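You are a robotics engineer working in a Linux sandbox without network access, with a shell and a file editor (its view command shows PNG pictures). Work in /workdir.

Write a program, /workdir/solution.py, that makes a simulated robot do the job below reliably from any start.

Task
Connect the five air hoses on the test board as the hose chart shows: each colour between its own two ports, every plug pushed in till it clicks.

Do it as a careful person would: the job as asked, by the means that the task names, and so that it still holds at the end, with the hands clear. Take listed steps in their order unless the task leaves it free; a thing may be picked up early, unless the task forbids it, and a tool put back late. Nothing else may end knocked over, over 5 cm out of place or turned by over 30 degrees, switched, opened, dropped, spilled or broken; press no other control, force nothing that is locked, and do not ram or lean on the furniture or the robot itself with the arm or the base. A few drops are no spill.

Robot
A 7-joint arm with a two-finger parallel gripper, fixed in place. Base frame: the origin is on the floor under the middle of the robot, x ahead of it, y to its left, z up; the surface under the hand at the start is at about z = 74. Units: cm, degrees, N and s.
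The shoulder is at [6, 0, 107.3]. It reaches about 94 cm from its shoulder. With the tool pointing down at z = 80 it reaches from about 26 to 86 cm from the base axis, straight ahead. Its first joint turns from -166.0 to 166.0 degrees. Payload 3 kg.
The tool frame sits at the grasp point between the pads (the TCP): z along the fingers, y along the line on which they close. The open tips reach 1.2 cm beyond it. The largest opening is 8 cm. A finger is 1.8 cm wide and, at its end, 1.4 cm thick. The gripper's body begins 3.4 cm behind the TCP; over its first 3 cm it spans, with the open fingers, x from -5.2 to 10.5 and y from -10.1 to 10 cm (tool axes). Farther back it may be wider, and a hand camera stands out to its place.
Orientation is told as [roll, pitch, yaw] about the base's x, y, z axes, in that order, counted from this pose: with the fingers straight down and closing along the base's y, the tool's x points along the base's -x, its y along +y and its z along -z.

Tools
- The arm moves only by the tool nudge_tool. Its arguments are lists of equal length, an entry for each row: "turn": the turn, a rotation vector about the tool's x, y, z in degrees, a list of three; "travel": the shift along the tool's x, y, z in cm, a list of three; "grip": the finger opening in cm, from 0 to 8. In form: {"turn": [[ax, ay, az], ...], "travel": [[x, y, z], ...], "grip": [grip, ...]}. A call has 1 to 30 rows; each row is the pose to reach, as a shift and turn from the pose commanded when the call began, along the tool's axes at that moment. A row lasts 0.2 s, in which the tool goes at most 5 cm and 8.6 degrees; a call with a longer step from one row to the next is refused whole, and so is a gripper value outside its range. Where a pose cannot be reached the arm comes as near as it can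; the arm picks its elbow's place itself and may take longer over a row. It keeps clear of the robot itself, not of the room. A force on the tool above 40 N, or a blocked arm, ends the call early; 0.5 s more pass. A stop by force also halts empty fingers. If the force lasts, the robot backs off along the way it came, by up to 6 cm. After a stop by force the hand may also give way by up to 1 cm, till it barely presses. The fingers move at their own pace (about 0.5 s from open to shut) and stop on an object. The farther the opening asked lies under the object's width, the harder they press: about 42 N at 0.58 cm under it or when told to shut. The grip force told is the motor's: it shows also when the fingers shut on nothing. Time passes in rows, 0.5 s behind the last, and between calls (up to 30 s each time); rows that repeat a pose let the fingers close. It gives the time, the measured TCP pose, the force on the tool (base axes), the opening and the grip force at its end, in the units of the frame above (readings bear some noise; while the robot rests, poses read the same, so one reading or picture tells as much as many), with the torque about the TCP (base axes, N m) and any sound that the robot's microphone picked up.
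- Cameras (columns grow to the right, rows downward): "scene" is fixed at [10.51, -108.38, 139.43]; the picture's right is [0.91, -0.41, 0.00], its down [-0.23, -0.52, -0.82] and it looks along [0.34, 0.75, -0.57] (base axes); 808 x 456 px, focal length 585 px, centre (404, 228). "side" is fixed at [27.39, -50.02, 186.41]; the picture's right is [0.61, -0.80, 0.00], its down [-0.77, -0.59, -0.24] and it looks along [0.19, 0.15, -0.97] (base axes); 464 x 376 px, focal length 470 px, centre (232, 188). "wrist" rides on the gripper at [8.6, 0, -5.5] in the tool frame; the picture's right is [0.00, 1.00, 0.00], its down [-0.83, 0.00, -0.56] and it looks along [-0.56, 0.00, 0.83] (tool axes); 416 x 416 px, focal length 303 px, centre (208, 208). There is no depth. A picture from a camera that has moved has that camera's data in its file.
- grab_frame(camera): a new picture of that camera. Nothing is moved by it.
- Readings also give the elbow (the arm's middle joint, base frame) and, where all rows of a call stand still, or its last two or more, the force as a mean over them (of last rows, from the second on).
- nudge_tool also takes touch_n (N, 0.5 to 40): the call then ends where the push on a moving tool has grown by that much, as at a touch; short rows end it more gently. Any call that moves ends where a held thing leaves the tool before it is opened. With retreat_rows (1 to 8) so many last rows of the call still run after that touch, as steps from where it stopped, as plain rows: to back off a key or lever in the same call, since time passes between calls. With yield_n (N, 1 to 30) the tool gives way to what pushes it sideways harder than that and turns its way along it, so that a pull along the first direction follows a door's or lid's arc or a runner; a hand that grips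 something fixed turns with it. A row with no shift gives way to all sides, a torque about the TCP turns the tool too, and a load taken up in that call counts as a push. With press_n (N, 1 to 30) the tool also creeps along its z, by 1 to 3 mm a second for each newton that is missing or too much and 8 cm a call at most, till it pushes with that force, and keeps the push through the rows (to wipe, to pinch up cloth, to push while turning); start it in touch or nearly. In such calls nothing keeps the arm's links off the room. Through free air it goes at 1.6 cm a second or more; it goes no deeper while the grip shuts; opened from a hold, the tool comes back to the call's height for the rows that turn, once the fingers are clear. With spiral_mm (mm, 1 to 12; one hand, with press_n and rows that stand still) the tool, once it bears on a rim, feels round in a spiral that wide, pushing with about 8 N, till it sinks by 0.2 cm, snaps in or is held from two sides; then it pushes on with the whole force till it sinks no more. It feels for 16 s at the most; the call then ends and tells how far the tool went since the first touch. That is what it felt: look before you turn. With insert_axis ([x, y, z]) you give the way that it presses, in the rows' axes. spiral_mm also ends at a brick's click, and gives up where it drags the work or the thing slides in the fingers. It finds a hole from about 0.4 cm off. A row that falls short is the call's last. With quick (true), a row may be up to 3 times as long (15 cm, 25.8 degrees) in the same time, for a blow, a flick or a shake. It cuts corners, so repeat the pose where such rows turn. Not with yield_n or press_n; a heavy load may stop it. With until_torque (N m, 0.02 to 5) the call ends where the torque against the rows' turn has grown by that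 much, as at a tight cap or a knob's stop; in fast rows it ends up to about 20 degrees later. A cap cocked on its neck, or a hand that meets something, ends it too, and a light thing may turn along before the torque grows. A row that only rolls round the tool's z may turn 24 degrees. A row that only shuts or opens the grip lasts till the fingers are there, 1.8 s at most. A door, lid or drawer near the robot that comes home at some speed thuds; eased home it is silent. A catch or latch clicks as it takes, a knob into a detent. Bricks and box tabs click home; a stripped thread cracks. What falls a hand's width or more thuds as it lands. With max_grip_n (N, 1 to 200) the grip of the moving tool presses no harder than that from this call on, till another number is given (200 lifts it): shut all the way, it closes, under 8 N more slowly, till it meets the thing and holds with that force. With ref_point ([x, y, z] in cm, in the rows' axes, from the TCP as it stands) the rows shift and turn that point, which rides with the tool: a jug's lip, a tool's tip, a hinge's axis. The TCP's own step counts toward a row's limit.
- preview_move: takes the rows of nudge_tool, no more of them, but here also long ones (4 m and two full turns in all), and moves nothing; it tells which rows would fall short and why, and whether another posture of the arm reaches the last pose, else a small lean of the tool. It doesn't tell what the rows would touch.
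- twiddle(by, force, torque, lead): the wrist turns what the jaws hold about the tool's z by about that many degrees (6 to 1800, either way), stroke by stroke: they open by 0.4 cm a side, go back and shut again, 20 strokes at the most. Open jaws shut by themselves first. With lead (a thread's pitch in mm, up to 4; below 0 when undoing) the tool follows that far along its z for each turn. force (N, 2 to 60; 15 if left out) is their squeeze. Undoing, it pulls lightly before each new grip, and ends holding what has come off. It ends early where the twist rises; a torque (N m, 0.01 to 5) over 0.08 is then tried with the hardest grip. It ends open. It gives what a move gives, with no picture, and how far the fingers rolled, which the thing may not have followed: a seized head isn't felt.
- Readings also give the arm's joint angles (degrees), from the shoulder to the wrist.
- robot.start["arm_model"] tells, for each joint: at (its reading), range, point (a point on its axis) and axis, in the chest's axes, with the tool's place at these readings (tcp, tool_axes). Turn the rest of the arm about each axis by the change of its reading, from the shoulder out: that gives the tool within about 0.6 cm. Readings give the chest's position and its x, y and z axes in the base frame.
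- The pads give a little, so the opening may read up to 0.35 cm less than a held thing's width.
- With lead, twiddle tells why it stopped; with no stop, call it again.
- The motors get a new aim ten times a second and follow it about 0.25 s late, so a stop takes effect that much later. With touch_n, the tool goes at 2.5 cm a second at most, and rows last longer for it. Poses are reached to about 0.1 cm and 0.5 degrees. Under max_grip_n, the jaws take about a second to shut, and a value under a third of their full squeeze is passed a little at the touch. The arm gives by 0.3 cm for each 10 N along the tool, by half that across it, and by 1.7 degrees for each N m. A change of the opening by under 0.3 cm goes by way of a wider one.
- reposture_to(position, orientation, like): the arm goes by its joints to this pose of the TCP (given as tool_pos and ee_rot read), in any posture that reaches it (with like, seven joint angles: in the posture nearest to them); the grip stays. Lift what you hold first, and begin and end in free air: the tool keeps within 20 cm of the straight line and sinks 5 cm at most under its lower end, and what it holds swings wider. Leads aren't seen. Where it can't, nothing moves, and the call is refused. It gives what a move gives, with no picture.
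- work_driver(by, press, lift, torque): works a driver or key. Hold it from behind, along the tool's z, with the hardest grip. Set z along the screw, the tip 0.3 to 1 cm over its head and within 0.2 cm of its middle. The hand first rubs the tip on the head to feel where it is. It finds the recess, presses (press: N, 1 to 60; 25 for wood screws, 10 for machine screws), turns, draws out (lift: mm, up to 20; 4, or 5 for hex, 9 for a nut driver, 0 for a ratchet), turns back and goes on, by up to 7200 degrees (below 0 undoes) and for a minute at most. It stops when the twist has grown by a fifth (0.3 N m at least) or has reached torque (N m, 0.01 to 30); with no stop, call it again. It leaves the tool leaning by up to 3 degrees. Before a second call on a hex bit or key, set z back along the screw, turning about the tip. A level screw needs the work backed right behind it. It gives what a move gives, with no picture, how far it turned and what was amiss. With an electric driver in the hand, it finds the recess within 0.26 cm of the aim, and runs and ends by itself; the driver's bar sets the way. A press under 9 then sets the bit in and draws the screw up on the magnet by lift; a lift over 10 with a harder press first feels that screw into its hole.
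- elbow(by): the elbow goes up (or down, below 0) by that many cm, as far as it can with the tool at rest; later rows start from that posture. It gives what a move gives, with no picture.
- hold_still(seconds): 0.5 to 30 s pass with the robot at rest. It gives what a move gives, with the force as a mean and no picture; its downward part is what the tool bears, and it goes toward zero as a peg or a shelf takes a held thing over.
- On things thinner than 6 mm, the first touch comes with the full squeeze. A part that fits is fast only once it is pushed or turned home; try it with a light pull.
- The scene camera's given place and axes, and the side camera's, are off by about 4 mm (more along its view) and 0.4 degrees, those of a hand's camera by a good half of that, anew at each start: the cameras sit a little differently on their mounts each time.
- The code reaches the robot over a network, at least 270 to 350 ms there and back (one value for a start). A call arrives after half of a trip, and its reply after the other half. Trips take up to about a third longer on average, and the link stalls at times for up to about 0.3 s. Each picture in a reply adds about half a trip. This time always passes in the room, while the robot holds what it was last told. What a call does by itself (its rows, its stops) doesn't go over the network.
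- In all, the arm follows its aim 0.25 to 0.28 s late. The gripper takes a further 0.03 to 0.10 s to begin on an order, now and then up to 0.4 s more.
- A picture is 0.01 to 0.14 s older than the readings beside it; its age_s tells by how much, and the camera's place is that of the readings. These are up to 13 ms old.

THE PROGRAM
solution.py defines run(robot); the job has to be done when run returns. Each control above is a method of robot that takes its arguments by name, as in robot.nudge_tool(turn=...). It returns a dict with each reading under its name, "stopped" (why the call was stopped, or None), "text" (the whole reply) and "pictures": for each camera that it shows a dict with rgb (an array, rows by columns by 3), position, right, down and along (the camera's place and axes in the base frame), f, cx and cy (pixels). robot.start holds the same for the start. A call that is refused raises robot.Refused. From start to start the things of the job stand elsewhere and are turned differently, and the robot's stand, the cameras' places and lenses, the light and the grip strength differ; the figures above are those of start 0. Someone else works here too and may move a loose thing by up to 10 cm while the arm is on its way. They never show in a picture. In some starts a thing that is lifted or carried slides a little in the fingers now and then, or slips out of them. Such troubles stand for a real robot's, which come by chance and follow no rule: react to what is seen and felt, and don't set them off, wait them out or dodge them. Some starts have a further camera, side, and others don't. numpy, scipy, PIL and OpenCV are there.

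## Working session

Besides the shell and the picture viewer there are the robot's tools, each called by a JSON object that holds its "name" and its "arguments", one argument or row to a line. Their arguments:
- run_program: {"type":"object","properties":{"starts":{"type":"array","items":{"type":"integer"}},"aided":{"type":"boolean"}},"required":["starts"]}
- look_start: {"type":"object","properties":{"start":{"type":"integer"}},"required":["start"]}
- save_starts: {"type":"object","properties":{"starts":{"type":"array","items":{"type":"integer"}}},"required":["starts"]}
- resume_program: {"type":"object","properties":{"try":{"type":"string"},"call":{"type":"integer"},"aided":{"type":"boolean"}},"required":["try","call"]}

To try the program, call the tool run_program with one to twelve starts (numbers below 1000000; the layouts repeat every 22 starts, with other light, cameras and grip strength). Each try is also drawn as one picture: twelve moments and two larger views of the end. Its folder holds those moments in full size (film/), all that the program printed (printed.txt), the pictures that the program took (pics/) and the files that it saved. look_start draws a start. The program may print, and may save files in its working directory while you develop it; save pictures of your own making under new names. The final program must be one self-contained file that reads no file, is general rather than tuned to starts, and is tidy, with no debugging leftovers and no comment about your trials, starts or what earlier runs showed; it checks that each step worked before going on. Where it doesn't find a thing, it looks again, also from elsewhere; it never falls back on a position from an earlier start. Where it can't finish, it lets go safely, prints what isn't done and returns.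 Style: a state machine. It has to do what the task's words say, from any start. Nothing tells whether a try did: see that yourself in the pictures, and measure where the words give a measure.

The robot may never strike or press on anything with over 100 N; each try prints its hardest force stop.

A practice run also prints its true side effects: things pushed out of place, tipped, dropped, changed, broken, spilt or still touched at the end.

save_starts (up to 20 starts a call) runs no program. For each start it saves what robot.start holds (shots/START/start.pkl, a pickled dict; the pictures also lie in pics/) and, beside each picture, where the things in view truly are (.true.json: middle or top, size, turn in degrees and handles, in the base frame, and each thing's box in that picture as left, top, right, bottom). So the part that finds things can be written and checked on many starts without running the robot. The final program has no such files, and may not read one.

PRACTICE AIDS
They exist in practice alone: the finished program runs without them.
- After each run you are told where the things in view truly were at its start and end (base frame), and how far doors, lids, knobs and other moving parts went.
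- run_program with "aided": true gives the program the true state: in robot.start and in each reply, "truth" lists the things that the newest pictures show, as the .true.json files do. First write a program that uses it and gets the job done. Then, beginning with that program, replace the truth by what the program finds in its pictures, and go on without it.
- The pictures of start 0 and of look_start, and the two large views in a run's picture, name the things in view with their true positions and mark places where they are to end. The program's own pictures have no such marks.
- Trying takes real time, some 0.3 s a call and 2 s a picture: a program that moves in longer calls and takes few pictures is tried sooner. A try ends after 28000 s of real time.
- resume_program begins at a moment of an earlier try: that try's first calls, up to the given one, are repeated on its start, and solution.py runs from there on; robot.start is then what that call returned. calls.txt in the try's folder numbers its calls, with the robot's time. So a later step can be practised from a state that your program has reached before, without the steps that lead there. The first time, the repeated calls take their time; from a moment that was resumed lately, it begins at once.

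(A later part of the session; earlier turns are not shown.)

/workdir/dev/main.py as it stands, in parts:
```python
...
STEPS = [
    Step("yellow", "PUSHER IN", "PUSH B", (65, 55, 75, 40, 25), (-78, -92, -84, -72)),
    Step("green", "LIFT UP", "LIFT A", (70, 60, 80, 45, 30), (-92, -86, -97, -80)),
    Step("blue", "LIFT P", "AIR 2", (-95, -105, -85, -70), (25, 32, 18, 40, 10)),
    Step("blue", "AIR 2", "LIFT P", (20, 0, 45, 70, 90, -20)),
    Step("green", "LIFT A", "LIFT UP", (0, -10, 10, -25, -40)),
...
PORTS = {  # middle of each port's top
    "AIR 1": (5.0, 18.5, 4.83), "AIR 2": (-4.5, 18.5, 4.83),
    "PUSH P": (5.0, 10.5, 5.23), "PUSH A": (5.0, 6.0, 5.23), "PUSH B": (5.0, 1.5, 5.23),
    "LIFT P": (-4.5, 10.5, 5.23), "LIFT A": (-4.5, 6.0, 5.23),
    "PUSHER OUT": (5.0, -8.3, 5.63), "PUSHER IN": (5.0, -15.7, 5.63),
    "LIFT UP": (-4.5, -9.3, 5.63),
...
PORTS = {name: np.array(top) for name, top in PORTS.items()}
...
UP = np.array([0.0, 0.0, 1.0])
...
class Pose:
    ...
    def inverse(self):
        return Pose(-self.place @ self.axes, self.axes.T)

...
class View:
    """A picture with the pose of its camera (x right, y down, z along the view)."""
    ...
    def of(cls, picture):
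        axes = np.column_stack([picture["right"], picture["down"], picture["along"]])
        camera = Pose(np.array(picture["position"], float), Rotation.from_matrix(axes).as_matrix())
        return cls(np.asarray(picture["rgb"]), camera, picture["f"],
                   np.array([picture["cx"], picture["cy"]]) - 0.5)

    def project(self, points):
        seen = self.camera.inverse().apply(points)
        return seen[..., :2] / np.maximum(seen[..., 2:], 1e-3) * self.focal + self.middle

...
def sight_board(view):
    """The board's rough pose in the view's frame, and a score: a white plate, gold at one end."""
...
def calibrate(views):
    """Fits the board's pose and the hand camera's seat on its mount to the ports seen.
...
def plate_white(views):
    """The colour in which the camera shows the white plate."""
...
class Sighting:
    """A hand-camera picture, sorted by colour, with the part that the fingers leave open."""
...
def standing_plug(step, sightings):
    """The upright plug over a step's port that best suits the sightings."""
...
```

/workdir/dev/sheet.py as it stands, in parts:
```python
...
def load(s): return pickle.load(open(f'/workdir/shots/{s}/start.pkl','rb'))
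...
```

```bash
cd /workdir/runs/038_start135; ls; ls pics | wc -l; grep -n "" calls.txt | sed -n '300,420p' | cut -c1-150; cat ../../dev/p4_plugs.py
```

```text
calls.txt
film
film.png
pics
printed.txt
solution.py
370
300:300 999.0 s nudge_tool
301:301 1000.6 s nudge_tool
302:302 1002.6 s nudge_tool
303:303 1004.2 s nudge_tool
304:304 1004.5 s grab_frame
305:305 1016.2 s nudge_tool
306:306 1021.0 s nudge_tool
307:307 1022.6 s nudge_tool
308:308 1022.9 s grab_frame
309:309 1024.7 s nudge_tool
310:310 1025.7 s nudge_tool
311:311 1026.1 s grab_frame
312:312 1029.6 s reposture_to
313:313 1032.1 s nudge_tool
314:314 1032.4 s grab_frame
315:315 1034.6 s nudge_tool
316:316 1034.9 s grab_frame
317:317 1037.5 s nudge_tool
318:318 1040.0 s nudge_tool
319:319 1041.6 s nudge_tool
320:320 1041.9 s grab_frame
321:321 1067.4 s nudge_tool
322:322 1067.7 s grab_frame
323:323 1069.5 s nudge_tool
324:324 1073.3 s nudge_tool
325:325 1074.9 s nudge_tool
326:326 1076.8 s nudge_tool
327:327 1078.5 s nudge_tool
328:328 1078.8 s grab_frame
329:329 1090.7 s nudge_tool
330:330 1093.8 s reposture_to
331:331 1095.4 s nudge_tool
332:332 1095.7 s grab_frame
333:333 1097.5 s nudge_tool
334:334 1098.5 s nudge_tool
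335:335 1098.9 s grab_frame
336:336 1101.9 s reposture_to
337:337 1104.3 s nudge_tool
338:338 1104.6 s grab_frame
339:339 1106.8 s nudge_tool
340:340 1107.2 s grab_frame
341:341 1109.9 s nudge_tool
342:342 1112.2 s nudge_tool
343:343 1113.8 s nudge_tool
344:344 1114.1 s grab_frame
345:345 1141.7 s nudge_tool
346:346 1142.0 s grab_frame
347:347 1144.0 s nudge_tool
348:348 1153.8 s nudge_tool
349:349 1155.4 s nudge_tool
350:350 1157.3 s nudge_tool
351:351 1159.0 s nudge_tool
352:352 1159.3 s grab_frame
353:353 1171.0 s nudge_tool
354:354 1174.5 s nudge_tool
355:355 1176.0 s nudge_tool
356:356 1176.3 s grab_frame
357:357 1178.8 s nudge_tool
358:358 1179.8 s nudge_tool
359:359 1180.1 s grab_frame
360:360 1182.9 s nudge_tool
361:361 1184.0 s nudge_tool
362:362 1184.3 s grab_frame
363:363 1186.5 s nudge_tool
364:364 1187.5 s nudge_tool
365:365 1187.9 s grab_frame
366:366 1192.8 s nudge_tool
367:367 1193.8 s nudge_tool
368:368 1194.1 s grab_frame
369:369 1196.1 s nudge_tool
370:370 1197.1 s nudge_tool
371:371 1197.5 s grab_frame
372:372 1199.8 s nudge_tool
373:373 1200.9 s nudge_tool
374:374 1201.2 s grab_frame
375:375 1204.0 s nudge_tool
376:376 1205.0 s nudge_tool
377:377 1205.4 s grab_frame
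378:378 1207.4 s nudge_tool
379:379 1208.4 s nudge_tool
380:380 1208.8 s grab_frame
381:381 1215.1 s nudge_tool
382:382 1216.1 s nudge_tool
383:383 1216.4 s grab_frame
384:384 1219.1 s nudge_tool
385:385 1220.1 s nudge_tool
386:386 1220.5 s grab_frame
387:387 1223.3 s nudge_tool
388:388 1224.3 s nudge_tool
389:389 1224.6 s grab_frame
390:390 1227.2 s nudge_tool
391:391 1228.3 s nudge_tool
392:392 1228.6 s grab_frame
393:393 1230.6 s nudge_tool
394:394 1231.6 s nudge_tool
395:395 1232.0 s grab_frame
396:396 1234.1 s nudge_tool
397:397 1235.1 s nudge_tool
398:398 1235.4 s grab_frame
399:399 1239.7 s nudge_tool
400:400 1240.7 s nudge_tool
401:401 1241.0 s grab_frame
402:402 1245.1 s nudge_tool
403:403 1246.2 s nudge_tool
404:404 1246.5 s grab_frame
405:405 1248.5 s nudge_tool
406:406 1249.5 s nudge_tool
407:407 1249.8 s grab_frame
408:408 1251.9 s nudge_tool
409:409 1252.9 s nudge_tool
410:410 1253.2 s grab_frame
411:411 1256.3 s reposture_to
412:412 1257.3 s nudge_tool
413:413 1257.7 s grab_frame
414:414 1262.0 s nudge_tool
415:415 1263.2 s nudge_tool
416:416 1264.8 s nudge_tool
417:417 1266.9 s nudge_tool
418:418 1267.9 s nudge_tool
419:419 1268.3 s grab_frame
420:420 1270.1 s nudge_tool
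# -------------------------------------------------------- finding the plugs


def colour_maps(view, white):
    """For each pixel, how much it looks like each hose colour, and like the table."""
    red, green, blue = np.moveaxis(view.rgb / white, -1, 0).astype(np.float32)

    def over(one, other):
        return (one - other) / (one + other + 0.04)

    table = ((over(blue, red) > 0.07) & (over(blue, red) < 0.26) & (over(blue, green) > 0.01)
             & (green > 0.22) & (green < 0.95))
    return {
        "blue": ramp(over(blue, red), 0.24, 0.42) * ramp(over(blue, green), 0.0, 0.08),
        "green": ramp(over(green, blue), 0.0, 0.16) * ramp(over(green, red), 0.06, 0.18),
        "red": ramp(over(red, green), 0.15, 0.33),
        "yellow": (ramp(over(green, blue), 0.1, 0.34) * ramp(over(green, red), 0.12, 0.04)
                   * ramp(over(red, green), 0.24, 0.16)),
        "black": np.float32(np.maximum(red, np.maximum(green, blue)) < 0.4),
        "table": cv2.morphologyEx(np.float32(table), cv2.MORPH_OPEN, np.ones((5, 5))),
    }


def box_corners(xs, ys, zs):
    return np.array([(x, y, z) for x in xs for y in ys for z in zs], float)


def finger_corners(opening):
    """The corners of the two fingers, in the tool's frame."""
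    half = opening / 2
    return [np.vstack([box_corners((-0.9, 0.9), (side * half, side * (half + 1.4)), (1.2,)),
                       box_corners((-1.1, 1.1), (side * half, side * (half + 2.7)), (-3.4,))])
            for side in (1, -1)]


class Sighting:
    """A hand-camera picture, sorted by colour, with the part that the fingers leave open."""

    def __init__(self, view, white, opening):
        self.view = view
        self.maps = colour_maps(view, white)
        self.open = np.ones(view.rgb.shape[:2], np.float32)
        for corners in finger_corners(opening):
            self.hide(replace(view, camera=CAMERA_IN_TOOL).project(corners), 9)
        x0, x1, y0, y1, height = BLOCKS[0]
        manifold = box_corners((x0, x1), (y0, y1), (PLATE[2], height))
        if (view.camera.inverse().apply(manifold)[:, 2] > 1).all():
            self.maps["yellow"] *= 1 - self.outline(view.project(manifold), 5)
        self.others = {  # for each colour, where hoses of the other colours may hide it
            colour: cv2.dilate(np.float32(np.max(
                [self.maps[other] for other in HOSE_COLOURS if other != colour], 0) > 0.4),
                np.ones((3, 3))) for colour in HOSE_COLOURS}

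    def outline(self, pixels, border):
        mask = np.zeros(self.view.rgb.shape[:2], np.uint8)
        hull = cv2.convexHull(np.round(np.clip(pixels, -9999, 9999)).astype(np.int32))
        cv2.fillConvexPoly(mask, hull, 1)
        cv2.polylines(mask, [hull], True, 1, 2 * border)
        return mask

    def hide(self, pixels, border):
        self.open *= 1 - self.outline(pixels, border)

    def at(self, image, points):
        """Smoothly interpolated values of an image at points of any shape."""
        pixels = self.view.project(points)
        return ndimage.map_coordinates(image, [pixels[..., 1], pixels[..., 0]], order=1)


@dataclass
class Plug:
    """A plug, or a piece of its hose; the yaw points toward the plug's tip."""
    colour: str
    place: np.ndarray
    yaw: float
    pitch: float
    swell: float = 0.0  # by so many pixels its colour spreads past its outline
    match: float = 0.0
    lead: float = 0.0  # for a piece of hose, how far it is from the plug
    exact: bool = False  # whether it was measured from close by

    @property
    def axis(self):
        return plug_pose(self.place, self.yaw, self.pitch).axes[:, 0]

    @property
    def lying_hose(self):
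        return self.lead > 0 and self.place[2] < 1

    def is_at(self, other):
        return self.colour == other.colour and np.linalg.norm((self.place - other.place)[:2]) < 0.8

    def __str__(self):
        return "%s %s at %s" % (self.colour, "hose" if self.lead else "plug", self.place.round(1))


STENCIL_ALONG, STENCIL_ACROSS = (grid.ravel() for grid in np.meshgrid(
    np.arange(-3.6, 3.61, 0.1), np.arange(-1.1, 1.11, 0.1)))


def stencil(plug, sighting):
    """Points across a plug as a camera sees it, and the colour that it should show there."""
    along, across = STENCIL_ALONG, abs(STENCIL_ACROSS)
    ray = plug.place - sighting.view.camera.place
    pixel = np.linalg.norm(ray) / sighting.view.focal
    soft = 0.06 + 0.9 * pixel
    lean = np.clip(unit(ray) @ plug.axis, -0.9, 0.9)
    bulge = abs(lean) / np.sqrt(1 - lean ** 2)
    points = (plug.place + np.outer(along, plug.axis)
              + np.outer(STENCIL_ACROSS, unit(np.cross(plug.axis, ray))))

    def inside(radius, start, end):
        cap = bulge * np.sqrt(np.maximum(radius ** 2 - across ** 2, 0))
        depth = np.minimum(radius - across, np.minimum(along - start, end - along) + cap)
        return ramp(depth + plug.swell * pixel, -soft, soft)

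    if lean > 0:
        metal = inside(0.38, -FERRULE, -BODY_HALF)
    else:
        metal = inside(0.3, BODY_HALF, TIP)
    body = inside(BODY_RADIUS, -BODY_HALF, BODY_HALF) * (1 - metal)
    return points, np.maximum(body, inside(HOSE_RADIUS, -9.0, -FERRULE))


def stencil_weights(plug, sightings):
    """How far each stencil point counts in each sighting that shows the plug."""
    weights = []
    for sighting in sightings:
        points = stencil(plug, sighting)[0]
        weight = (sighting.at(sighting.open, points)
                  * (1 - sighting.at(sighting.others[plug.colour], points)))
        if weight[(abs(STENCIL_ALONG) < BODY_HALF) & (abs(STENCIL_ACROSS) < 0.75)].mean() > 0.45:
            weights.append((sighting, weight * np.where(abs(STENCIL_ALONG) > 2.8, 0.7, 1.0)))
    return weights


def stencil_misses(plug, weights):
    misses = []
    for sighting, weight in weights:
        points, expected = stencil(plug, sighting)
        misses.append(weight * (sighting.at(sighting.maps[plug.colour], points) - expected))
    return np.concatenate(misses)


def rate_plug(plug, sightings):
    """1 where the pictures show just this plug, about 0 where they show none."""
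    weights = stencil_weights(plug, sightings)
    if not weights:
        return 0.0
    blank = sum(((weight * stencil(plug, sighting)[1]) ** 2).sum() for sighting, weight in weights)
    return float(1 - (stencil_misses(plug, weights) ** 2).sum() / blank)


def fit_plug(plug, sightings, doubts):
    """Moves a plug to where it suits the pictures; doubts(plug) adds what speaks against a pose."""
    weights = stencil_weights(plug, sightings)
    if not weights:
        return replace(plug, match=0.0)

    def moved(values):
        change = values - 1
        return replace(plug, place=plug.place + change[:3], yaw=plug.yaw + 30 * change[3],
                       pitch=plug.pitch + 30 * change[4], swell=plug.swell + 5 * change[5])

    def misses(values):
        guess = moved(values)
        return np.concatenate([stencil_misses(guess, weights), doubts(guess), [guess.swell]])

    best = moved(least_squares(misses, np.ones(6), diff_step=0.01, max_nfev=15, xtol=2e-3).x)
    return replace(best, yaw=wrap(best.yaw), match=rate_plug(best, sightings))


def resting_height(plug):
    """The height of the middle of a plug that touches the table or the plate."""
    sin, cos = abs(np.sin(np.radians(plug.pitch))), np.cos(np.radians(plug.pitch))
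    on_plate = abs(plug.place[0]) < PLATE[0] and abs(plug.place[1]) < PLATE[1]
    return on_plate * PLATE[2] + max(LYING_HEIGHT * cos + BODY_HALF * sin,
                                     0.3 * cos + TIP * sin)


def resting_doubts(plug):
    gap = plug.place[2] - resting_height(plug)
    return np.array([1.5 * np.arctan(gap / 0.3) + 5 * min(gap, 0),
                     np.arctan(plug.pitch / 10) + min(plug.pitch, 0) / 5])


def settled(plug):
    """A measured plug, laid flat if it nearly lies flat."""
    flat = resting_height(replace(plug, pitch=0))
    if plug.place[2] < flat + 0.15 and plug.pitch < 7:
        return replace(plug, pitch=0.0, place=at_height(plug.place, flat))
    return replace(plug, place=at_height(plug.place, max(plug.place[2], resting_height(plug))))


def standing_plug(step, sightings):
    """The upright plug over a step's port that best suits the sightings."""
    top = PORTS[step.port]

    def doubts(plug):
        return np.append(30 * (plug.place - top)[:2], plug.pitch - 90)

    return fit_plug(Plug(step.colour, top + UP * SEATED_HEIGHT, 0, 90), sightings, doubts)


def plug_in_fingers(view, shade):
    """How much farther ahead a held plug sits than assumed, and how much nearer its tail is.

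    The view is told in the plug's assumed frame.  What it does not show is given as None.
    """
    marks, eye = np.arange(-3.8, 2.8, 0.02), view.camera.place
    profile = view.sample(shade, level_grid(marks, np.arange(-0.12, 0.13, 0.04), 0)).mean(0)
    coloured = ndimage.binary_closing(profile > 0.5, iterations=8)
    ends = marks[1:][coloured[:-1] & ~coloured[1:]]
    shares = {along: coloured[abs(marks - along) < BODY_HALF].mean()
              for along in ends - BODY_HALF if abs(along) < 1.0}
    along = max(shares, key=shares.get, default=None)
    if along is None or shares[along] < 0.6:
        return None, None
    hose = ends[abs(along - FERRULE - ends) < 0.4]
    if not len(hose) or hose[-1] > eye[0] - 1.2:
        return along, None
    return along, eye[2] * (1 - (along - FERRULE - eye[0]) / (hose[-1] - eye[0])) - 0.37


def blobs(sighting, colour):
    """The middles of patches of a colour that are as wide as a plug's body."""
    view = sighting.view
    pixels_per_cm = view.focal / (view.camera.place[2] - LYING_HEIGHT)
    mask, bridged = (cv2.morphologyEx(np.uint8(sighting.maps[colour] > 0.4), cv2.MORPH_CLOSE,
                                      np.ones((size, size))) for size in (2, int(pixels_per_cm) + 4))
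    mask |= bridged & np.uint8(sighting.others[colour])
    depth = cv2.distanceTransform(mask, cv2.DIST_L2, cv2.DIST_MASK_PRECISE)
    room = cv2.distanceTransform(np.pad(sighting.open, 1).astype(np.uint8), cv2.DIST_L2, 3)
    labels, count = ndimage.label(depth > 0.3 + 0.36 * pixels_per_cm)
    for label in range(1, count + 1):
        pixels = np.argwhere(labels == label)[:, ::-1].astype(float)
        column, row = pixels.mean(0).astype(int)
        if 0.3 < len(pixels) / pixels_per_cm ** 2 < 5 and room[row, column] > pixels_per_cm:
            yield pixels.mean(0)


def plug_along_ray(sighting, pixel, colour, sightings):
    """The loose plug that best explains a patch of colour in one of the sightings."""
    def on_ray(height, yaw, pitch):
        return Plug(colour, sighting.view.on_level(pixel, height), yaw, pitch)

    fits = []
    for _ in range(2):
        yaw = max(range(0, 360, 12), key=lambda yaw: rate_plug(on_ray(0.8, yaw, 0), [sighting]))
        for turn in (0, 180):
            guesses = [on_ray(height, yaw + turn, pitch) for height, pitch in (
                (0.65, 0), (1.1, 20), (1.7, 30), (2.4, 50), (3.2, 10), (4.5, 0), (6.0, 10))]
            guess = max(guesses, key=lambda plug: rate_plug(plug, sightings) - plug.place[2] / 50)
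            fits.append(fit_plug(guess, sightings, resting_doubts))
        best = max(fits, key=lambda plug: plug.match)
        if not 0.3 < best.match < 0.9:
            break
        pixel = sighting.view.project(best.place)
    return best


def find_plugs(sightings, colour, wanted=lambda place: True):
    """The loose plugs of a colour that the sightings show, best match first."""
    fits = []
    for sighting in sightings:
        eye = sighting.view.camera.place
        for pixel in blobs(sighting, colour):
            ray = unit(sighting.view.ray(pixel))
            known = any(np.linalg.norm(np.cross(plug.place - eye, ray)) < 0.7 and plug.match > 0.88
                        for plug in fits)
            if ray[2] < -0.4 and not known and wanted(sighting.view.on_level(pixel, LYING_HEIGHT)):
                fits.append(plug_along_ray(sighting, pixel, colour, sightings))
    found = []
    for plug in sorted(fits, key=lambda plug: -plug.match):
        if plug.match > 0.6 and wanted(plug.place) and all(
                np.linalg.norm(plug.place - other.place) > 1.1 for other in found):
            found.append(plug)
    return found


def nearest_plug(rough, sightings, least_match):
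    """The plug that close sightings show nearest to where one was seen from afar, or None."""
    plugs = find_plugs(sightings, rough.colour,
                       lambda place: np.linalg.norm((place - rough.place)[:2]) < 8)
    plug = min((plug for plug in plugs if plug.match > least_match),
               key=lambda plug: np.linalg.norm(plug.place - rough.place), default=None)
    if plug and len(sightings) == 1:  # a single picture makes a plug seem to stand more steeply
        plug = replace(plug, place=plug.place - 0.2 * UP, pitch=max(plug.pitch - 5, 0))
    return plug and settled(plug)


def follow_hose(step, sightings):
    """The pieces, well seen in the air, of the hose that rises from a step's partner port."""
    shades = [cv2.GaussianBlur(sighting.maps[step.colour], (0, 0), 1.0) * sighting.open
              + 0.4 * (1 - sighting.open) for sighting in sightings]

    def shown(points):
        return np.array([sighting.view.sample(shade, points, 0.4)
                         for sighting, shade in zip(sightings, shades)])

    bends = [angle * heading(yaw) for angle in (6, 13, 24) for yaw in range(0, 360, 45)] + [0 * UP]
    turns = Rotation.from_rotvec(bends, degrees=True).as_matrix()
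    paths = (PORTS[step.partner] + UP * (SEATED_HEIGHT + FERRULE))[None, None]
    frames, costs = np.eye(3)[None], np.zeros(1)
    for _ in range(int(HOSE_LENGTH)):  # the best few hundred curves, grown by 1 cm at a time
        frames = frames[:, None] @ turns
        ends = paths[:, -1:] + frames[..., 2]
        costs = (costs[:, None] + np.square(bends).sum(1) / 2500 - shown(ends).mean(0)).ravel()
        order, ends = np.argsort(costs), ends.reshape(-1, 3)
        best = order[np.sort(np.unique(np.rint(5 * ends[order]), axis=0, return_index=True)[1])[:600]]
        paths = np.concatenate([paths[best // len(turns)], ends[best, None]], 1)
        frames, costs = frames.reshape(-1, 3, 3)[best], costs[best]
    path, pieces = paths[0], []
    sure = np.sort(shown(path[None])[:, 0], 0)[-2] > 0.5
    for k in range(14, len(path) - 1, 2):
        axis = unit(path[k + 1] - path[k - 1])
        if sure[k - 1:k + 2].all() and sure[3:k].mean() > 0.7 and path[k, 2] > 1.5:
            pieces.append(Plug(step.colour, path[k], bearing(axis), -np.degrees(np.arcsin(axis[2])),
                               lead=HOSE_LENGTH + FERRULE - k, exact=True))
    return pieces
```

View /workdir/runs/038_start135/film.png

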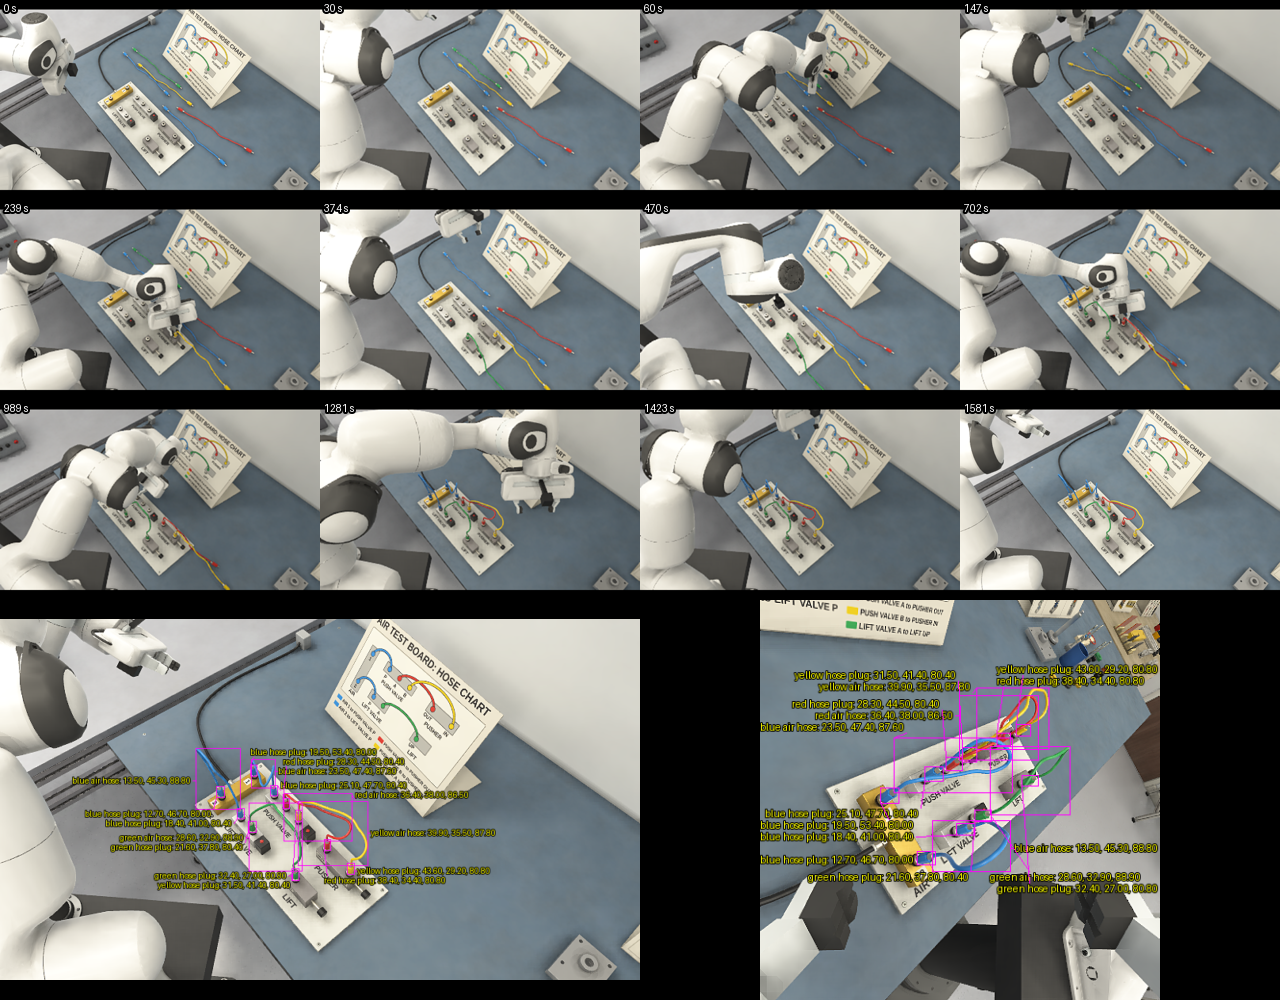

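```bash
cd /workdir/runs/038_start135; ls pics | sed -n '1,400p' | grep png | tr '\n' ' ' | cut -c1-3500; echo; cat pics/$(ls pics | grep json | sed -n 100p); ls ../038_start133/pics | grep png | tail -8
```

```text
000_scene.png 000_side.png 000_wrist.png 001_scene.png 006_wrist.png 010_wrist.png 013_wrist.png 017_wrist.png 020_wrist.png 024_wrist.png 027_wrist.png 031_wrist.png 035_wrist.png 038_wrist.png 042_wrist.png 046_wrist.png 048_wrist.png 072_wrist.png 075_wrist.png 078_wrist.png 082_wrist.png 084_wrist.png 089_wrist.png 097_wrist.png 105_wrist.png 110_wrist.png 113_wrist.png 116_wrist.png 120_wrist.png 122_wrist.png 126_wrist.png 133_wrist.png 140_wrist.png 145_wrist.png 148_wrist.png 151_wrist.png 154_wrist.png 156_wrist.png 161_wrist.png 168_wrist.png 174_wrist.png 179_wrist.png 182_wrist.png 185_wrist.png 187_wrist.png 191_wrist.png 194_wrist.png 200_wrist.png 205_wrist.png 208_wrist.png 211_wrist.png 213_wrist.png 217_wrist.png 220_wrist.png 226_wrist.png 230_wrist.png 234_wrist.png 237_wrist.png 240_wrist.png 242_wrist.png 246_wrist.png 253_wrist.png 260_wrist.png 264_wrist.png 267_wrist.png 270_wrist.png 274_wrist.png 276_wrist.png 293_wrist.png 296_wrist.png 299_wrist.png 302_wrist.png 304_wrist.png 308_wrist.png 314_wrist.png 320_wrist.png 325_wrist.png 328_wrist.png 332_wrist.png 334_wrist.png 338_wrist.png 340_wrist.png 347_wrist.png 351_wrist.png 354_wrist.png 357_wrist.png 359_wrist.png 364_wrist.png 366_wrist.png 372_wrist.png 376_wrist.png 380_wrist.png 383_wrist.png 385_wrist.png 389_wrist.png 391_wrist.png 398_wrist.png 402_wrist.png 405_wrist.png 408_wrist.png 411_wrist.png 414_wrist.png 417_wrist.png 420_wrist.png 423_wrist.png 426_wrist.png 429_wrist.png 433_wrist.png 436_wrist.png 439_wrist.png 442_wrist.png 445_wrist.png 448_wrist.png 451_wrist.png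 454_wrist.png 457_wrist.png 460_wrist.png 466_wrist.png 469_wrist.png 472_wrist.png 475_wrist.png 479_wrist.png 482_wrist.png 485_wrist.png 488_wrist.png 491_wrist.png 494_wrist.png 497_wrist.png 500_wrist.png 503_wrist.png 506_wrist.png 509_wrist.png 512_wrist.png 518_wrist.png 521_wrist.png 524_wrist.png 528_wrist.png 531_wrist.png 534_wrist.png 537_wrist.png 540_wrist.png 543_wrist.png 546_wrist.png 549_wrist.png 552_wrist.png 555_wrist.png 558_wrist.png 561_wrist.png 564_wrist.png 570_wrist.png 573_wrist.png 577_wrist.png 580_wrist.png 583_wrist.png 586_wrist.png 589_wrist.png 592_wrist.png 595_wrist.png 598_wrist.png 601_wrist.png 604_wrist.png 607_wrist.png 610_wrist.png 613_wrist.png 616_wrist.png 622_wrist.png 625_wrist.png 629_wrist.png 632_wrist.png 635_wrist.png 638_wrist.png 641_wrist.png 644_wrist.png 647_wrist.png 650_wrist.png 653_wrist.png 656_wrist.png 659_wrist.png 662_wrist.png 665_wrist.png 668_wrist.png 674_wrist.png 677_wrist.png 680_wrist.png 684_wrist.png 

{"position": [27.59, 66.32, 115.86], "right": [0.0485, -0.8075, 0.5878], "down": [-0.998, -0.0153, 0.0614], "along": [-0.0406, -0.5897, -0.8066], "f": 302.7, "cx": 208.0, "cy": 208.0, "age_s": 0.039}351_wrist.png
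356_wrist.png
358_wrist.png
364_wrist.png
369_wrist.png
372_wrist.png
375_wrist.png
378_wrist.png
```

```bash
cd /workdir/dev; export OMP_NUM_THREADS=1; cat p3_board.py | sed -n 1,125p; cat > fin.py <<'E'
"""views of a run without logs: open_run(run,start) -> get(n), white"""
import json,glob,numpy as np
from PIL import Image
from main import *
def raw(f):
    d=json.load(open(f.replace('.png','.json'))); d['rgb']=np.array(Image.open(f).convert('RGB')); return View.of(d)
def open_run(run,start):
    D='/workdir/runs/%03d_start%d/pics/'%(run,start)
    B=sight_board(raw(D+'001_scene.png'))[0]
    fs=sorted(glob.glob(D+'*_wrist.png'))[1:]
    views=[replace(v,camera=B.inverse()@v.camera) for v in map(raw,fs[:8])]
    board,mount,n=calibrate(views); B=B@board
    def get(k):
        v=raw(D+'%03d_wrist.png'%k); return replace(v,camera=B.inverse()@v.camera@mount)
    nums=[int(f.split('/')[-1][:3]) for f in fs]
    return get,plate_white([get(k) for k in nums[:8]]),nums
E
cat > t53.py <<'E'
import fin,cv2
from main import *
get,white,nums=fin.open_run(38,135)
ks=(402,405,408,411); S=[Sighting(get(k),white,8.0) for k in ks]
for s in S: print(s.view.camera.place.round())
for st in STEPS:
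    ps=[standing_plug(st,[s]) for s in S]; a=standing_plug(st,S)
    print(st.port,[round(p.match,2) for p in ps],round(a.match,2),(a.place-PORTS[st.port]).round(2))
ims=[]
for s in S:
    c=s.view.project(PORTS['PUSH P']+UP*3).astype(int); im=np.pad(s.view.rgb,((60,60),(60,60),(0,0)))[c[1]:c[1]+120,c[0]:c[0]+120]
    m=np.pad(s.maps['blue'],60)[c[1]:c[1]+120,c[0]:c[0]+120]
    ims.append(np.vstack([im,np.dstack([m*255]*3).astype(np.uint8)]))
cv2.imwrite('../v/a.png',cv2.resize(np.hstack(ims),None,fx=3,fy=3,interpolation=cv2.INTER_CUBIC)[...,::-1])
E
python t53.py
```

```text
# -------------------------------------------------------- finding the board


def level_grid(xs, ys, height):
    """Points of a level plane; rows go with y and columns with x."""
    x, y = np.meshgrid(xs, ys)
    return np.stack([x, y, np.full(x.shape, float(height))], -1)


def ramp(value, zero, one):
    return np.clip((value - zero) / (one - zero), 0.0, 1.0)


def sight_board(view):
    """The board's rough pose in the view's frame, and a score: a white plate, gold at one end."""
    reach = np.arange(-95.0, 96.0)
    image = cv2.GaussianBlur(view.rgb, (0, 0), 1.2)
    low, high = (view.sample(image, level_grid(reach, reach, TABLE_Z + rise)).astype(np.float32)
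                 for rise in (0.6, 3.2))
    grey = low.mean(2)
    table = ramp((low[..., 2] - low[..., 0]) / (grey + 10), 0.05, 0.2) * (grey > 30) * (grey < 190)
    plate = (ramp(grey, 120, 170) * (1 - table) - table).astype(np.float32)
    gold = (ramp((high[..., 0] - high[..., 2]) / (high.mean(2) + 10), 0.4, 0.7)
            * (high[..., 1] > 0.55 * high[..., 0])).astype(np.float32)
    around = level_grid(np.arange(-32, 33), np.arange(-32, 33), 0)
    best, board = -np.inf, None
    for yaw in range(0, 360, 3):
        x, y, _ = np.moveaxis(around @ spin(2, yaw), -1, 0)
        edge = np.maximum(abs(x) - PLATE[0], abs(y) - PLATE[1])
        inside, outside, manifold = (
            (part / part.sum()).astype(np.float32) for part in
            ((edge < 0) & (edge > -2.5), (edge > 0) & (edge < 2.5),
             (abs(x + 0.5) < 7) & (abs(y - 18.5) < 1.6)))
        score = cv2.filter2D(plate, -1, (inside - outside) / 2) + cv2.filter2D(gold, -1, manifold)
        row, column = np.unravel_index(score.argmax(), score.shape)
        if score[row, column] > best:
            best = score[row, column]
            board = Pose(np.array([reach[column], reach[row], TABLE_Z]), spin(2, yaw))
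    return board, best


def port_likeness(view, top, reach, cell):
    """How much each spot around top looks like a port: a dark disc in a pale ring."""
    rim = int(0.6 / cell)
    offsets = np.arange(-int(reach / cell) - rim, int(reach / cell) + rim + 1) * cell
    grey = cv2.cvtColor(view.rgb, cv2.COLOR_RGB2GRAY).astype(np.float32)
    patch = view.sample(grey, level_grid(offsets, offsets, 0) + top, outside=128)
    radius = np.hypot(*np.mgrid[-rim:rim + 1, -rim:rim + 1]) * cell
    disc, ring = ramp(radius, 0.38, 0.28), ramp(abs(radius - 0.52), 0.12, 0.06)
    disc, ring = (np.float32(part / part.sum()) for part in (disc, ring))
    contrast = cv2.filter2D(patch, -1, ring - disc)
    spread = np.sqrt(np.maximum(
        cv2.filter2D(patch ** 2, -1, ring) - cv2.filter2D(patch, -1, ring) ** 2, 0))
    return ramp(contrast - spread, 0, 255)[rim:-rim, rim:-rim], offsets[rim:-rim]


def place_board(views):
    """The board's pose in the views' frame, to a few mm, from its pattern of ports."""
    cell, maps = 0.1, []
    for top in PORTS.values():
        found = [port_likeness(view, top, 8.0, cell)[0] for view in views]
        maps.append(sum(cv2.dilate(np.minimum(one, 0.3), np.ones((5, 5))) for one in found))
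    best, board, half, middle = -1.0, None, 50, len(maps[0]) // 2
    for yaw in np.arange(-8, 8.1, 0.5):
        score = 0
        for top, likeness in zip(PORTS.values(), maps):
            x, y = middle + np.round((spin(2, yaw) @ top - top)[:2] / cell).astype(int)
            score = score + likeness[y - half:y + half + 1, x - half:x + half + 1]
        score = cv2.GaussianBlur(score, (0, 0), 1.5)
        if score.max() > best:
            best = score.max()
            y, x = (np.array(np.unravel_index(score.argmax(), score.shape)) - half) * cell
            board = Pose(np.array([x, y, 0.0]), spin(2, yaw))
    return board


def calibrate(views):
    """Fits the board's pose and the hand camera's seat on its mount to the ports seen.

    Returns both as corrections, with the number of sightings that agree with them.
    """
    rough = place_board(views)

    def unpack(values):
        board = rough @ Pose(values[:3], spin(2, values[3]))
        return board, Pose(np.zeros(3), np.eye(3)).stepped(values[4:7], values[7:])

    def corrected(values):
        board, mount = unpack(values)
        return [replace(view, camera=board.inverse() @ view.camera @ mount) for view in views]

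    def misses(values):
        now = corrected(values)
        pixels = [now[k].project(top) - pixel for k, top, pixel in sightings]
        return np.concatenate(pixels + [values[2:3] * 10, values[4:7], values[7:]])

    values, sightings = np.zeros(10), []
    for reach in (0.7, 0.4, 0.25):
        sightings = []
        for k, view in enumerate(corrected(values)):
            for top in PORTS.values():
                likeness, offsets = port_likeness(view, top, reach, 0.02)
                y, x = np.unravel_index(likeness.argmax(), likeness.shape)
                if likeness[y, x] > 0.12 and 0 < min(x, y) and max(x, y) < len(offsets) - 1:
                    sightings.append((k, top, view.project(top + [offsets[x], offsets[y], 0])))
        if len(sightings) < 8:
            return (*unpack(values), 0)
        values = least_squares(misses, values, loss="cauchy", f_scale=0.5).x
    errors = np.linalg.norm(misses(values)[:2 * len(sightings)].reshape(-1, 2), axis=1)
    return (*unpack(values), int((errors < 0.8).sum()))


def plate_white(views):
    """The colour in which the camera shows the white plate."""
    spots = level_grid([-1.8, -1.2, 8.0, 9.0], np.arange(-20, 15, 1.0), PLATE[2])
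    colours = np.vstack([view.sample(view.rgb, spots).reshape(-1, 3) for view in views])
    colours = colours[(colours.min(1) > 110) & (colours.max(1) < 252)]
    colours = colours[colours[:, 2] < 1.25 * colours[:, 0]]
    return np.median(colours, 0) if len(colours) else np.full(3, 200.0)


[  0. -34.  40.]
[ 20. -18.  42.]
[20. 22. 42.]
[ 2. 38. 40.]
PUSHER IN [0.87, 0.58, 0.37, 0.0] 0.6 [0.01 0.   1.33]
LIFT UP [0.81, 0.76, 0.87, 0.49] 0.64 [0.02 0.03 1.08]
LIFT P [0.69, 0.66, 0.6, 0.74] 0.65 [0.03 0.01 1.08]
AIR 2 [0.83, 0.57, 0.64, 0.61] 0.49 [-0.08  0.    1.05]
LIFT A [0.49, 0.78, 0.0, 0.82] 0.64 [-0.02  0.02  1.1 ]
PUSHER OUT [0.73, 0.0, 0.63, 0.63] 0.6 [ 0.03 -0.03  1.26]
AIR 1 [0.55, 0.71, 0.72, 0.7] 0.5 [0.04 0.02 1.03]
PUSH P [0.0, 0.66, 0.55, 0.59] 0.54 [0.   0.01 0.95]
PUSH A [0.76, 0.77, 0.77, 0.72] 0.68 [-0.03 -0.02  1.01]
PUSH B [0.87, 0.76, 0.81, 0.0] 0.81 [ 0.08 -0.03  1.09]
```

View /workdir/v/a.png

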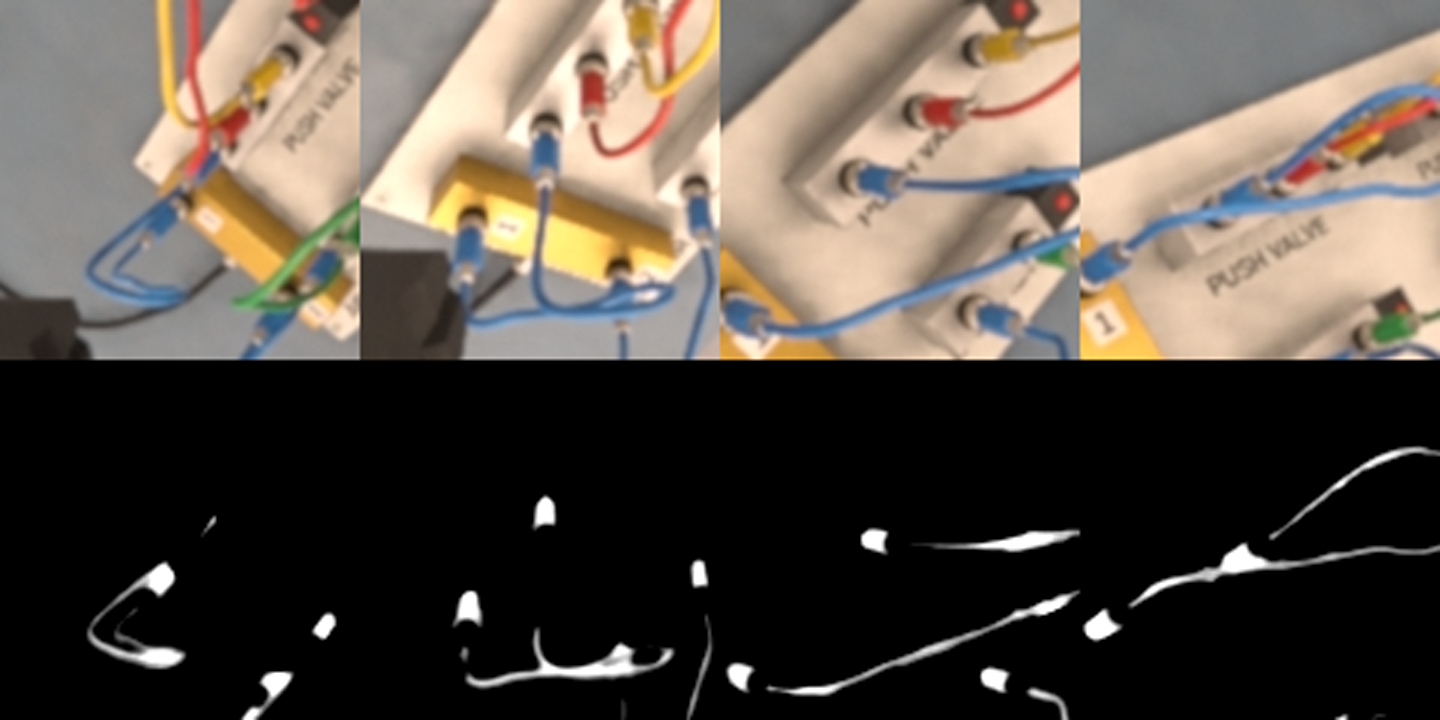

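```bash
cd /workdir/dev; export OMP_NUM_THREADS=1; cat dbg.py rec.py; grep -h "  check " ../runs/03[567]_start*/log.txt | awk '{print $NF}' | sort -n | uniq -c | tr '\n' ';'; echo;  grep -H "  check " ../runs/0[23]*_start*/log.txt | awk '$NF<0.75' | sed 's/.*runs.//'; grep -h "  stands" ../runs/03[567]_start*/log.txt | sed 's/|.*//' | awk '{print $NF}' | sort -n | uniq -c | tr '\n' ';'; echo; grep -h "  close" ../runs/03[567]_start*/log.txt | sed 's/|.*//' | awk '{print $(NF-2)}' | sort -n | uniq -c | tr '\n' ';'
```

```text
from t3 import *
np.set_printoptions(suppress=True,precision=1,linewidth=190)
def load(run,start):
    d=glob.glob('/workdir/runs/%03d_start%d'%(run,start))[0]; L=read(d+'/rec.pkl'); return L
class Replay:
    """feeds the recorded replies back to a Job, up to a call"""
    class Refused(Exception): pass
    class End(BaseException): pass
    def __init__(s,L,upto): s.L=L; s.start=L[0][2]; s.n=0; s.upto=upto
    def __getattr__(s,name):
        def call(**kw):
            if s.n>=s.upto: raise s.End
            s.n+=1; n,k,o=s.L[s.n]
            assert n==name,(s.n,n,name)
            if 'refused' in o: raise s.Refused
            return o
        return call
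import pickle,time
class Rec:
    """records every call for offline replay"""
    def __init__(s,robot):
        s._r=robot; s.start=robot.start; s.Refused=robot.Refused; s._f=open('rec.pkl','wb'); pickle.dump(('start',{},robot.start),s._f); s._f.flush(); s.n=0
    def __getattr__(s,name):
        def call(**kw):
            s.n+=1
            try: o=getattr(s._r,name)(**kw)
            except s.Refused as e:
                print('  REFUSED',name,str(e)[:300]); pickle.dump((name,kw,{'refused':str(e)}),s._f); s._f.flush(); raise
            pickle.dump((name,kw,o),s._f); s._f.flush(); s.last=o
            ex=[l[:160] for l in o['text'].split('\n') if l.split(':')[0] not in STD]
            if ex and name!='grab_frame': print('  [%d %s t=%s]'%(s.n,name,o.get('time')),ex)
            return o
        return call
STD={'hardest press of base, trunk or arm so far','time','tool_pos','ee_rot','ft_force','moment','gripper_width','grip_force','joint angles','elbow','chest position','chest axes',"joints allow a turn about the tool's z of",'mean force','truth','stops so far','the tool went since the first touch'}
def read(run):
    import glob
    f=open(glob.glob('/workdir/runs/%03d_*'%run)[0]+'/rec.pkl','rb'); out=[]
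    while True:
        try: out.append(pickle.load(f))
        except Exception: return out
      5 0.0;      1 0.41;      1 0.71;      2 0.73;      3 0.74;      1 0.75;      1 0.76;      4 0.77;      3 0.78;      3 0.79;      7 0.8;      6 0.81;     13 0.82;     16 0.83;     17 0.84;     20 0.85;     22 0.86;     22 0.87;     28 0.88;     26 0.89;     25 0.9;     19 0.91;     20 0.92;      8 0.93;     11 0.94;      3 0.95;
021_start10/log.txt:[381]   check [('PUSHER IN', np.float64(1.17), 0.93), ('LIFT UP', np.float64(1.15), 0.91), ('LIFT P', np.float64(1.11), 0.8), ('AIR 2', np.float64(1.12), 0.83), ('LIFT A', np.float64(1.16), 0.89), ('PUSHER OUT', np.float64(1.18), 0.9), ('AIR 1', np.float64(-1002.11), 0.0)]
021_start10/log.txt:[1431]   check [('PUSHER IN', np.float64(1.16), 0.93), ('LIFT UP', np.float64(1.14), 0.91), ('LIFT P', np.float64(1.19), 0.79), ('AIR 2', np.float64(1.18), 0.84), ('LIFT A', np.float64(1.23), 0.89), ('PUSHER OUT', np.float64(1.18), 0.89), ('AIR 1', np.float64(-1084.67), 0.0)]
021_start10/log.txt:[1445]   check [('PUSHER IN', np.float64(1.18), 0.93), ('LIFT UP', np.float64(1.11), 0.9), ('LIFT P', np.float64(1.1), 0.81), ('AIR 2', np.float64(1.16), 0.83), ('LIFT A', np.float64(1.25), 0.89), ('PUSHER OUT', np.float64(1.18), 0.9), ('AIR 1', np.float64(-1084.97), 0.0)]
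021_start10/log.txt:[1464]   check [('PUSHER IN', np.float64(1.2), 0.93), ('LIFT UP', np.float64(1.14), 0.91), ('LIFT P', np.float64(1.12), 0.81), ('AIR 2', np.float64(1.22), 0.82), ('LIFT A', np.float64(1.29), 0.88), ('PUSHER OUT', np.float64(1.15), 0.9), ('AIR 1', np.float64(-535.73), 0.0)]
021_start10/log.txt:[1478]   check [('PUSHER IN', np.float64(1.27), 0.93), ('LIFT UP', np.float64(1.18), 0.91), ('LIFT P', np.float64(1.11), 0.79), ('AIR 2', np.float64(1.23), 0.83), ('LIFT A', np.float64(1.25), 0.89), ('PUSHER OUT', np.float64(1.23), 0.89), ('AIR 1', np.float64(-651.29), 0.0)]
021_start10/log.txt:[1492]   check [('PUSHER IN', np.float64(1.2), 0.93), ('LIFT UP', np.float64(1.17), 0.9), ('LIFT P', np.float64(1.17), 0.8), ('AIR 2', np.float64(1.27), 0.84), ('LIFT A', np.float64(1.24), 0.89), ('PUSHER OUT', np.float64(1.16), 0.91), ('AIR 1', np.float64(-535.73), 0.0)]
021_start10/log.txt:[1506]   check [('PUSHER IN', np.float64(1.24), 0.93), ('LIFT UP', np.float64(1.16), 0.91), ('LIFT P', np.float64(1.09), 0.81), ('AIR 2', np.float64(1.2), 0.84), ('LIFT A', np.float64(1.16), 0.9), ('PUSHER OUT', np.float64(1.21), 0.88), ('AIR 1', np.float64(-1398.95), 0.0)]
021_start11/log.txt:[815]   check [('PUSHER IN', np.float64(1.23), 0.91), ('LIFT UP', np.float64(1.15), 0.88), ('LIFT P', np.float64(1.1), 0.68), ('AIR 2', np.float64(1.36), 0.64), ('PUSHER OUT', np.float64(1.24), 0.82), ('AIR 1', np.float64(0.77), 0.75), ('PUSH P', np.float64(1.12), 0.7)]
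021_start12/log.txt:[289]   check [('PUSHER IN', np.float64(1.05), 0.88), ('LIFT UP', np.float64(1.01), 0.67), ('LIFT P', np.float64(1.05), 0.71), ('AIR 2', np.float64(1.07), 0.73), ('LIFT A', np.float64(1.02), 0.84), ('PUSHER OUT', np.float64(1.12), 0.84), ('AIR 1', np.float64(-766.69), 0.0)]
021_start12/log.txt:[295]   check [('AIR 1', np.float64(-1229.24), 0.0)]
021_start14/log.txt:[381]   check [('PUSHER IN', np.float64(1.27), 0.93), ('LIFT UP', np.float64(1.15), 0.89), ('LIFT P', np.float64(1.07), 0.77), ('AIR 2', np.float64(1.24), 0.84), ('PUSHER OUT', np.float64(1.22), 0.87), ('AIR 1', np.float64(-1085.17), 0.0)]
021_start15/log.txt:[317]   check [('PUSHER IN', np.float64(1.31), 0.92), ('LIFT UP', np.float64(1.21), 0.91), ('LIFT P', np.float64(1.19), 0.82), ('AIR 2', np.float64(1.23), 0.86), ('LIFT A', np.float64(1.25), 0.9), ('PUSHER OUT', np.float64(1.27), 0.91), ('AIR 1', np.float64(-771.55), 0.0)]
021_start8/log.txt:[316]   check [('PUSHER IN', np.float64(1.15), 0.92), ('LIFT UP', np.float64(1.1), 0.88), ('LIFT P', np.float64(1.11), 0.77), ('AIR 2', np.float64(1.22), 0.82), ('LIFT A', np.float64(1.15), 0.87), ('PUSHER OUT', np.float64(1.22), 0.87), ('AIR 1', np.float64(-21.11), -0.02)]
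021_start8/log.txt:[675]   check [('PUSHER IN', np.float64(1.16), 0.91), ('LIFT UP', np.float64(1.07), 0.9), ('LIFT P', np.float64(1.09), 0.83), ('AIR 2', np.float64(1.21), 0.85), ('LIFT A', np.float64(1.19), 0.88), ('PUSHER OUT', np.float64(1.2), 0.88), ('AIR 1', np.float64(-771.49), 0.0)]
021_start8/log.txt:[689]   check [('PUSHER IN', np.float64(1.21), 0.92), ('LIFT UP', np.float64(1.17), 0.89), ('LIFT P', np.float64(1.1), 0.82), ('AIR 2', np.float64(1.27), 0.84), ('LIFT A', np.float64(1.19), 0.84), ('PUSHER OUT', np.float64(1.25), 0.87), ('AIR 1', np.float64(-1398.65), 0.0)]
021_start8/log.txt:[703]   check [('PUSHER IN', np.float64(1.04), 0.92), ('LIFT UP', np.float64(1.11), 0.9), ('LIFT P', np.float64(1.07), 0.8), ('AIR 2', np.float64(1.2), 0.84), ('LIFT A', np.float64(1.19), 0.87), ('PUSHER OUT', np.float64(1.23), 0.87), ('AIR 1', np.float64(-1004.06), 0.0)]
021_start8/log.txt:[717]   check [('PUSHER IN', np.float64(1.2), 0.92), ('LIFT UP', np.float64(1.13), 0.85), ('LIFT P', np.float64(1.11), 0.79), ('AIR 2', np.float64(1.24), 0.83), ('LIFT A', np.float64(1.22), 0.85), ('PUSHER OUT', np.float64(1.22), 0.88), ('AIR 1', np.float64(-535.23), 0.0)]
021_start8/log.txt:[731]   check [('PUSHER IN', np.float64(1.2), 0.93), ('LIFT UP', np.float64(1.12), 0.89), ('LIFT P', np.float64(1.05), 0.8), ('AIR 2', np.float64(1.28), 0.83), ('LIFT A', np.float64(1.25), 0.87), ('PUSHER OUT', np.float64(1.21), 0.87), ('AIR 1', np.float64(-767.59), 0.0)]
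021_start8/log.txt:[747]   check [('PUSHER IN', np.float64(1.17), 0.91), ('LIFT UP', np.float64(1.06), 0.91), ('LIFT P', np.float64(1.11), 0.81), ('AIR 2', np.float64(1.24), 0.83), ('LIFT A', np.float64(1.17), 0.88), ('PUSHER OUT', np.float64(1.18), 0.87), ('AIR 1', np.float64(-768.87), 0.0)]
029_start20/log.txt:[404]   check [('PUSHER IN', np.float64(0.93), 0.92), ('LIFT UP', np.float64(1.1), 0.86), ('LIFT P', np.float64(1.08), 0.75), ('AIR 2', np.float64(1.19), 0.76), ('LIFT A', np.float64(1.17), 0.84), ('PUSHER OUT', np.float64(1.14), 0.87), ('AIR 1', np.float64(-918.69), 0.0)]
029_start20/log.txt:[410]   check [('AIR 1', np.float64(-698.23), 0.0)]
029_start21/log.txt:[580]   check [('PUSHER IN', np.float64(1.31), 0.96), ('LIFT UP', np.float64(1.6), 0.89), ('LIFT P', np.float64(1.14), 0.83), ('AIR 2', np.float64(1.21), 0.83), ('PUSHER OUT', np.float64(1.32), 0.91), ('AIR 1', np.float64(-697.34), 0.0)]
029_start21/log.txt:[586]   check [('AIR 1', np.float64(-697.77), 0.0)]
030_start16/log.txt:[72]   check PUSHER IN 1.62 0.6
030_start16/log.txt:[127]   check PUSHER IN 1.8 0.58
030_start16/log.txt:[127]   check LIFT UP 1.29 0.0
030_start16/log.txt:[264]   check AIR 2 1.26 -0.01
030_start16/log.txt:[912]   check PUSH A -7.71 0.0
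030_start16/log.txt:[1153]   check PUSHER IN -5.8 0.0
030_start17/log.txt:[72]   check PUSHER IN 1.28 0.0
030_start17/log.txt:[152]   check LIFT UP 1.23 0.0
030_start17/log.txt:[255]   check AIR 2 1.44 0.0
030_start17/log.txt:[441]   check PUSH A -8.03 0.0
030_start18/log.txt:[662]   check LIFT P -126.24 0.0
030_start21/log.txt:[356]   check AIR 1 2.09 0.07
035_start129/log.txt:[460]   check PUSH P 1.08 0.71
035_start130/log.txt:[478]   check PUSHER IN 1.31 0.73
035_start131/log.txt:[345]   check PUSH P 0.9 0.73
036_start118/log.txt:[405]   check PUSH A -5.19 0.0
036_start118/log.txt:[794]   check PUSHER IN 3.75 0.41
036_start118/log.txt:[1270]   check AIR 1 0.99 0.74
036_start121/log.txt:[530]   check LIFT P 1.07 0.74
036_start121/log.txt:[530]   check PUSH P 0.94 0.74
037_start114/log.txt:[819]   check AIR 2 -4.24 0.0
037_start115/log.txt:[399]   check PUSH A -6.61 0.0
037_start115/log.txt:[556]   check PUSH B -12.41 0.0
037_start118/log.txt:[473]   check PUSH A -8.93 0.0
      1 0.74;      1 0.79;      1 0.8;      2 0.81;      5 0.82;      2 0.83;      1 0.84;      3 0.85;      3 0.86;      4 0.87;      4 0.88;      3 0.89;      7 0.9;      5 0.91;      3 0.92;     14 0.93;     24 0.94;     52 0.95;     75 0.96;     26 0.97;      4 0.98;
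     24 0.0;      1 0.83;      1 0.84;      1 0.86;      4 0.89;      5 0.9;      6 0.91;      4 0.92;     10 0.93;     29 0.94;     55 0.95;    147 0.96;    128 0.97;      2 0.98;
```

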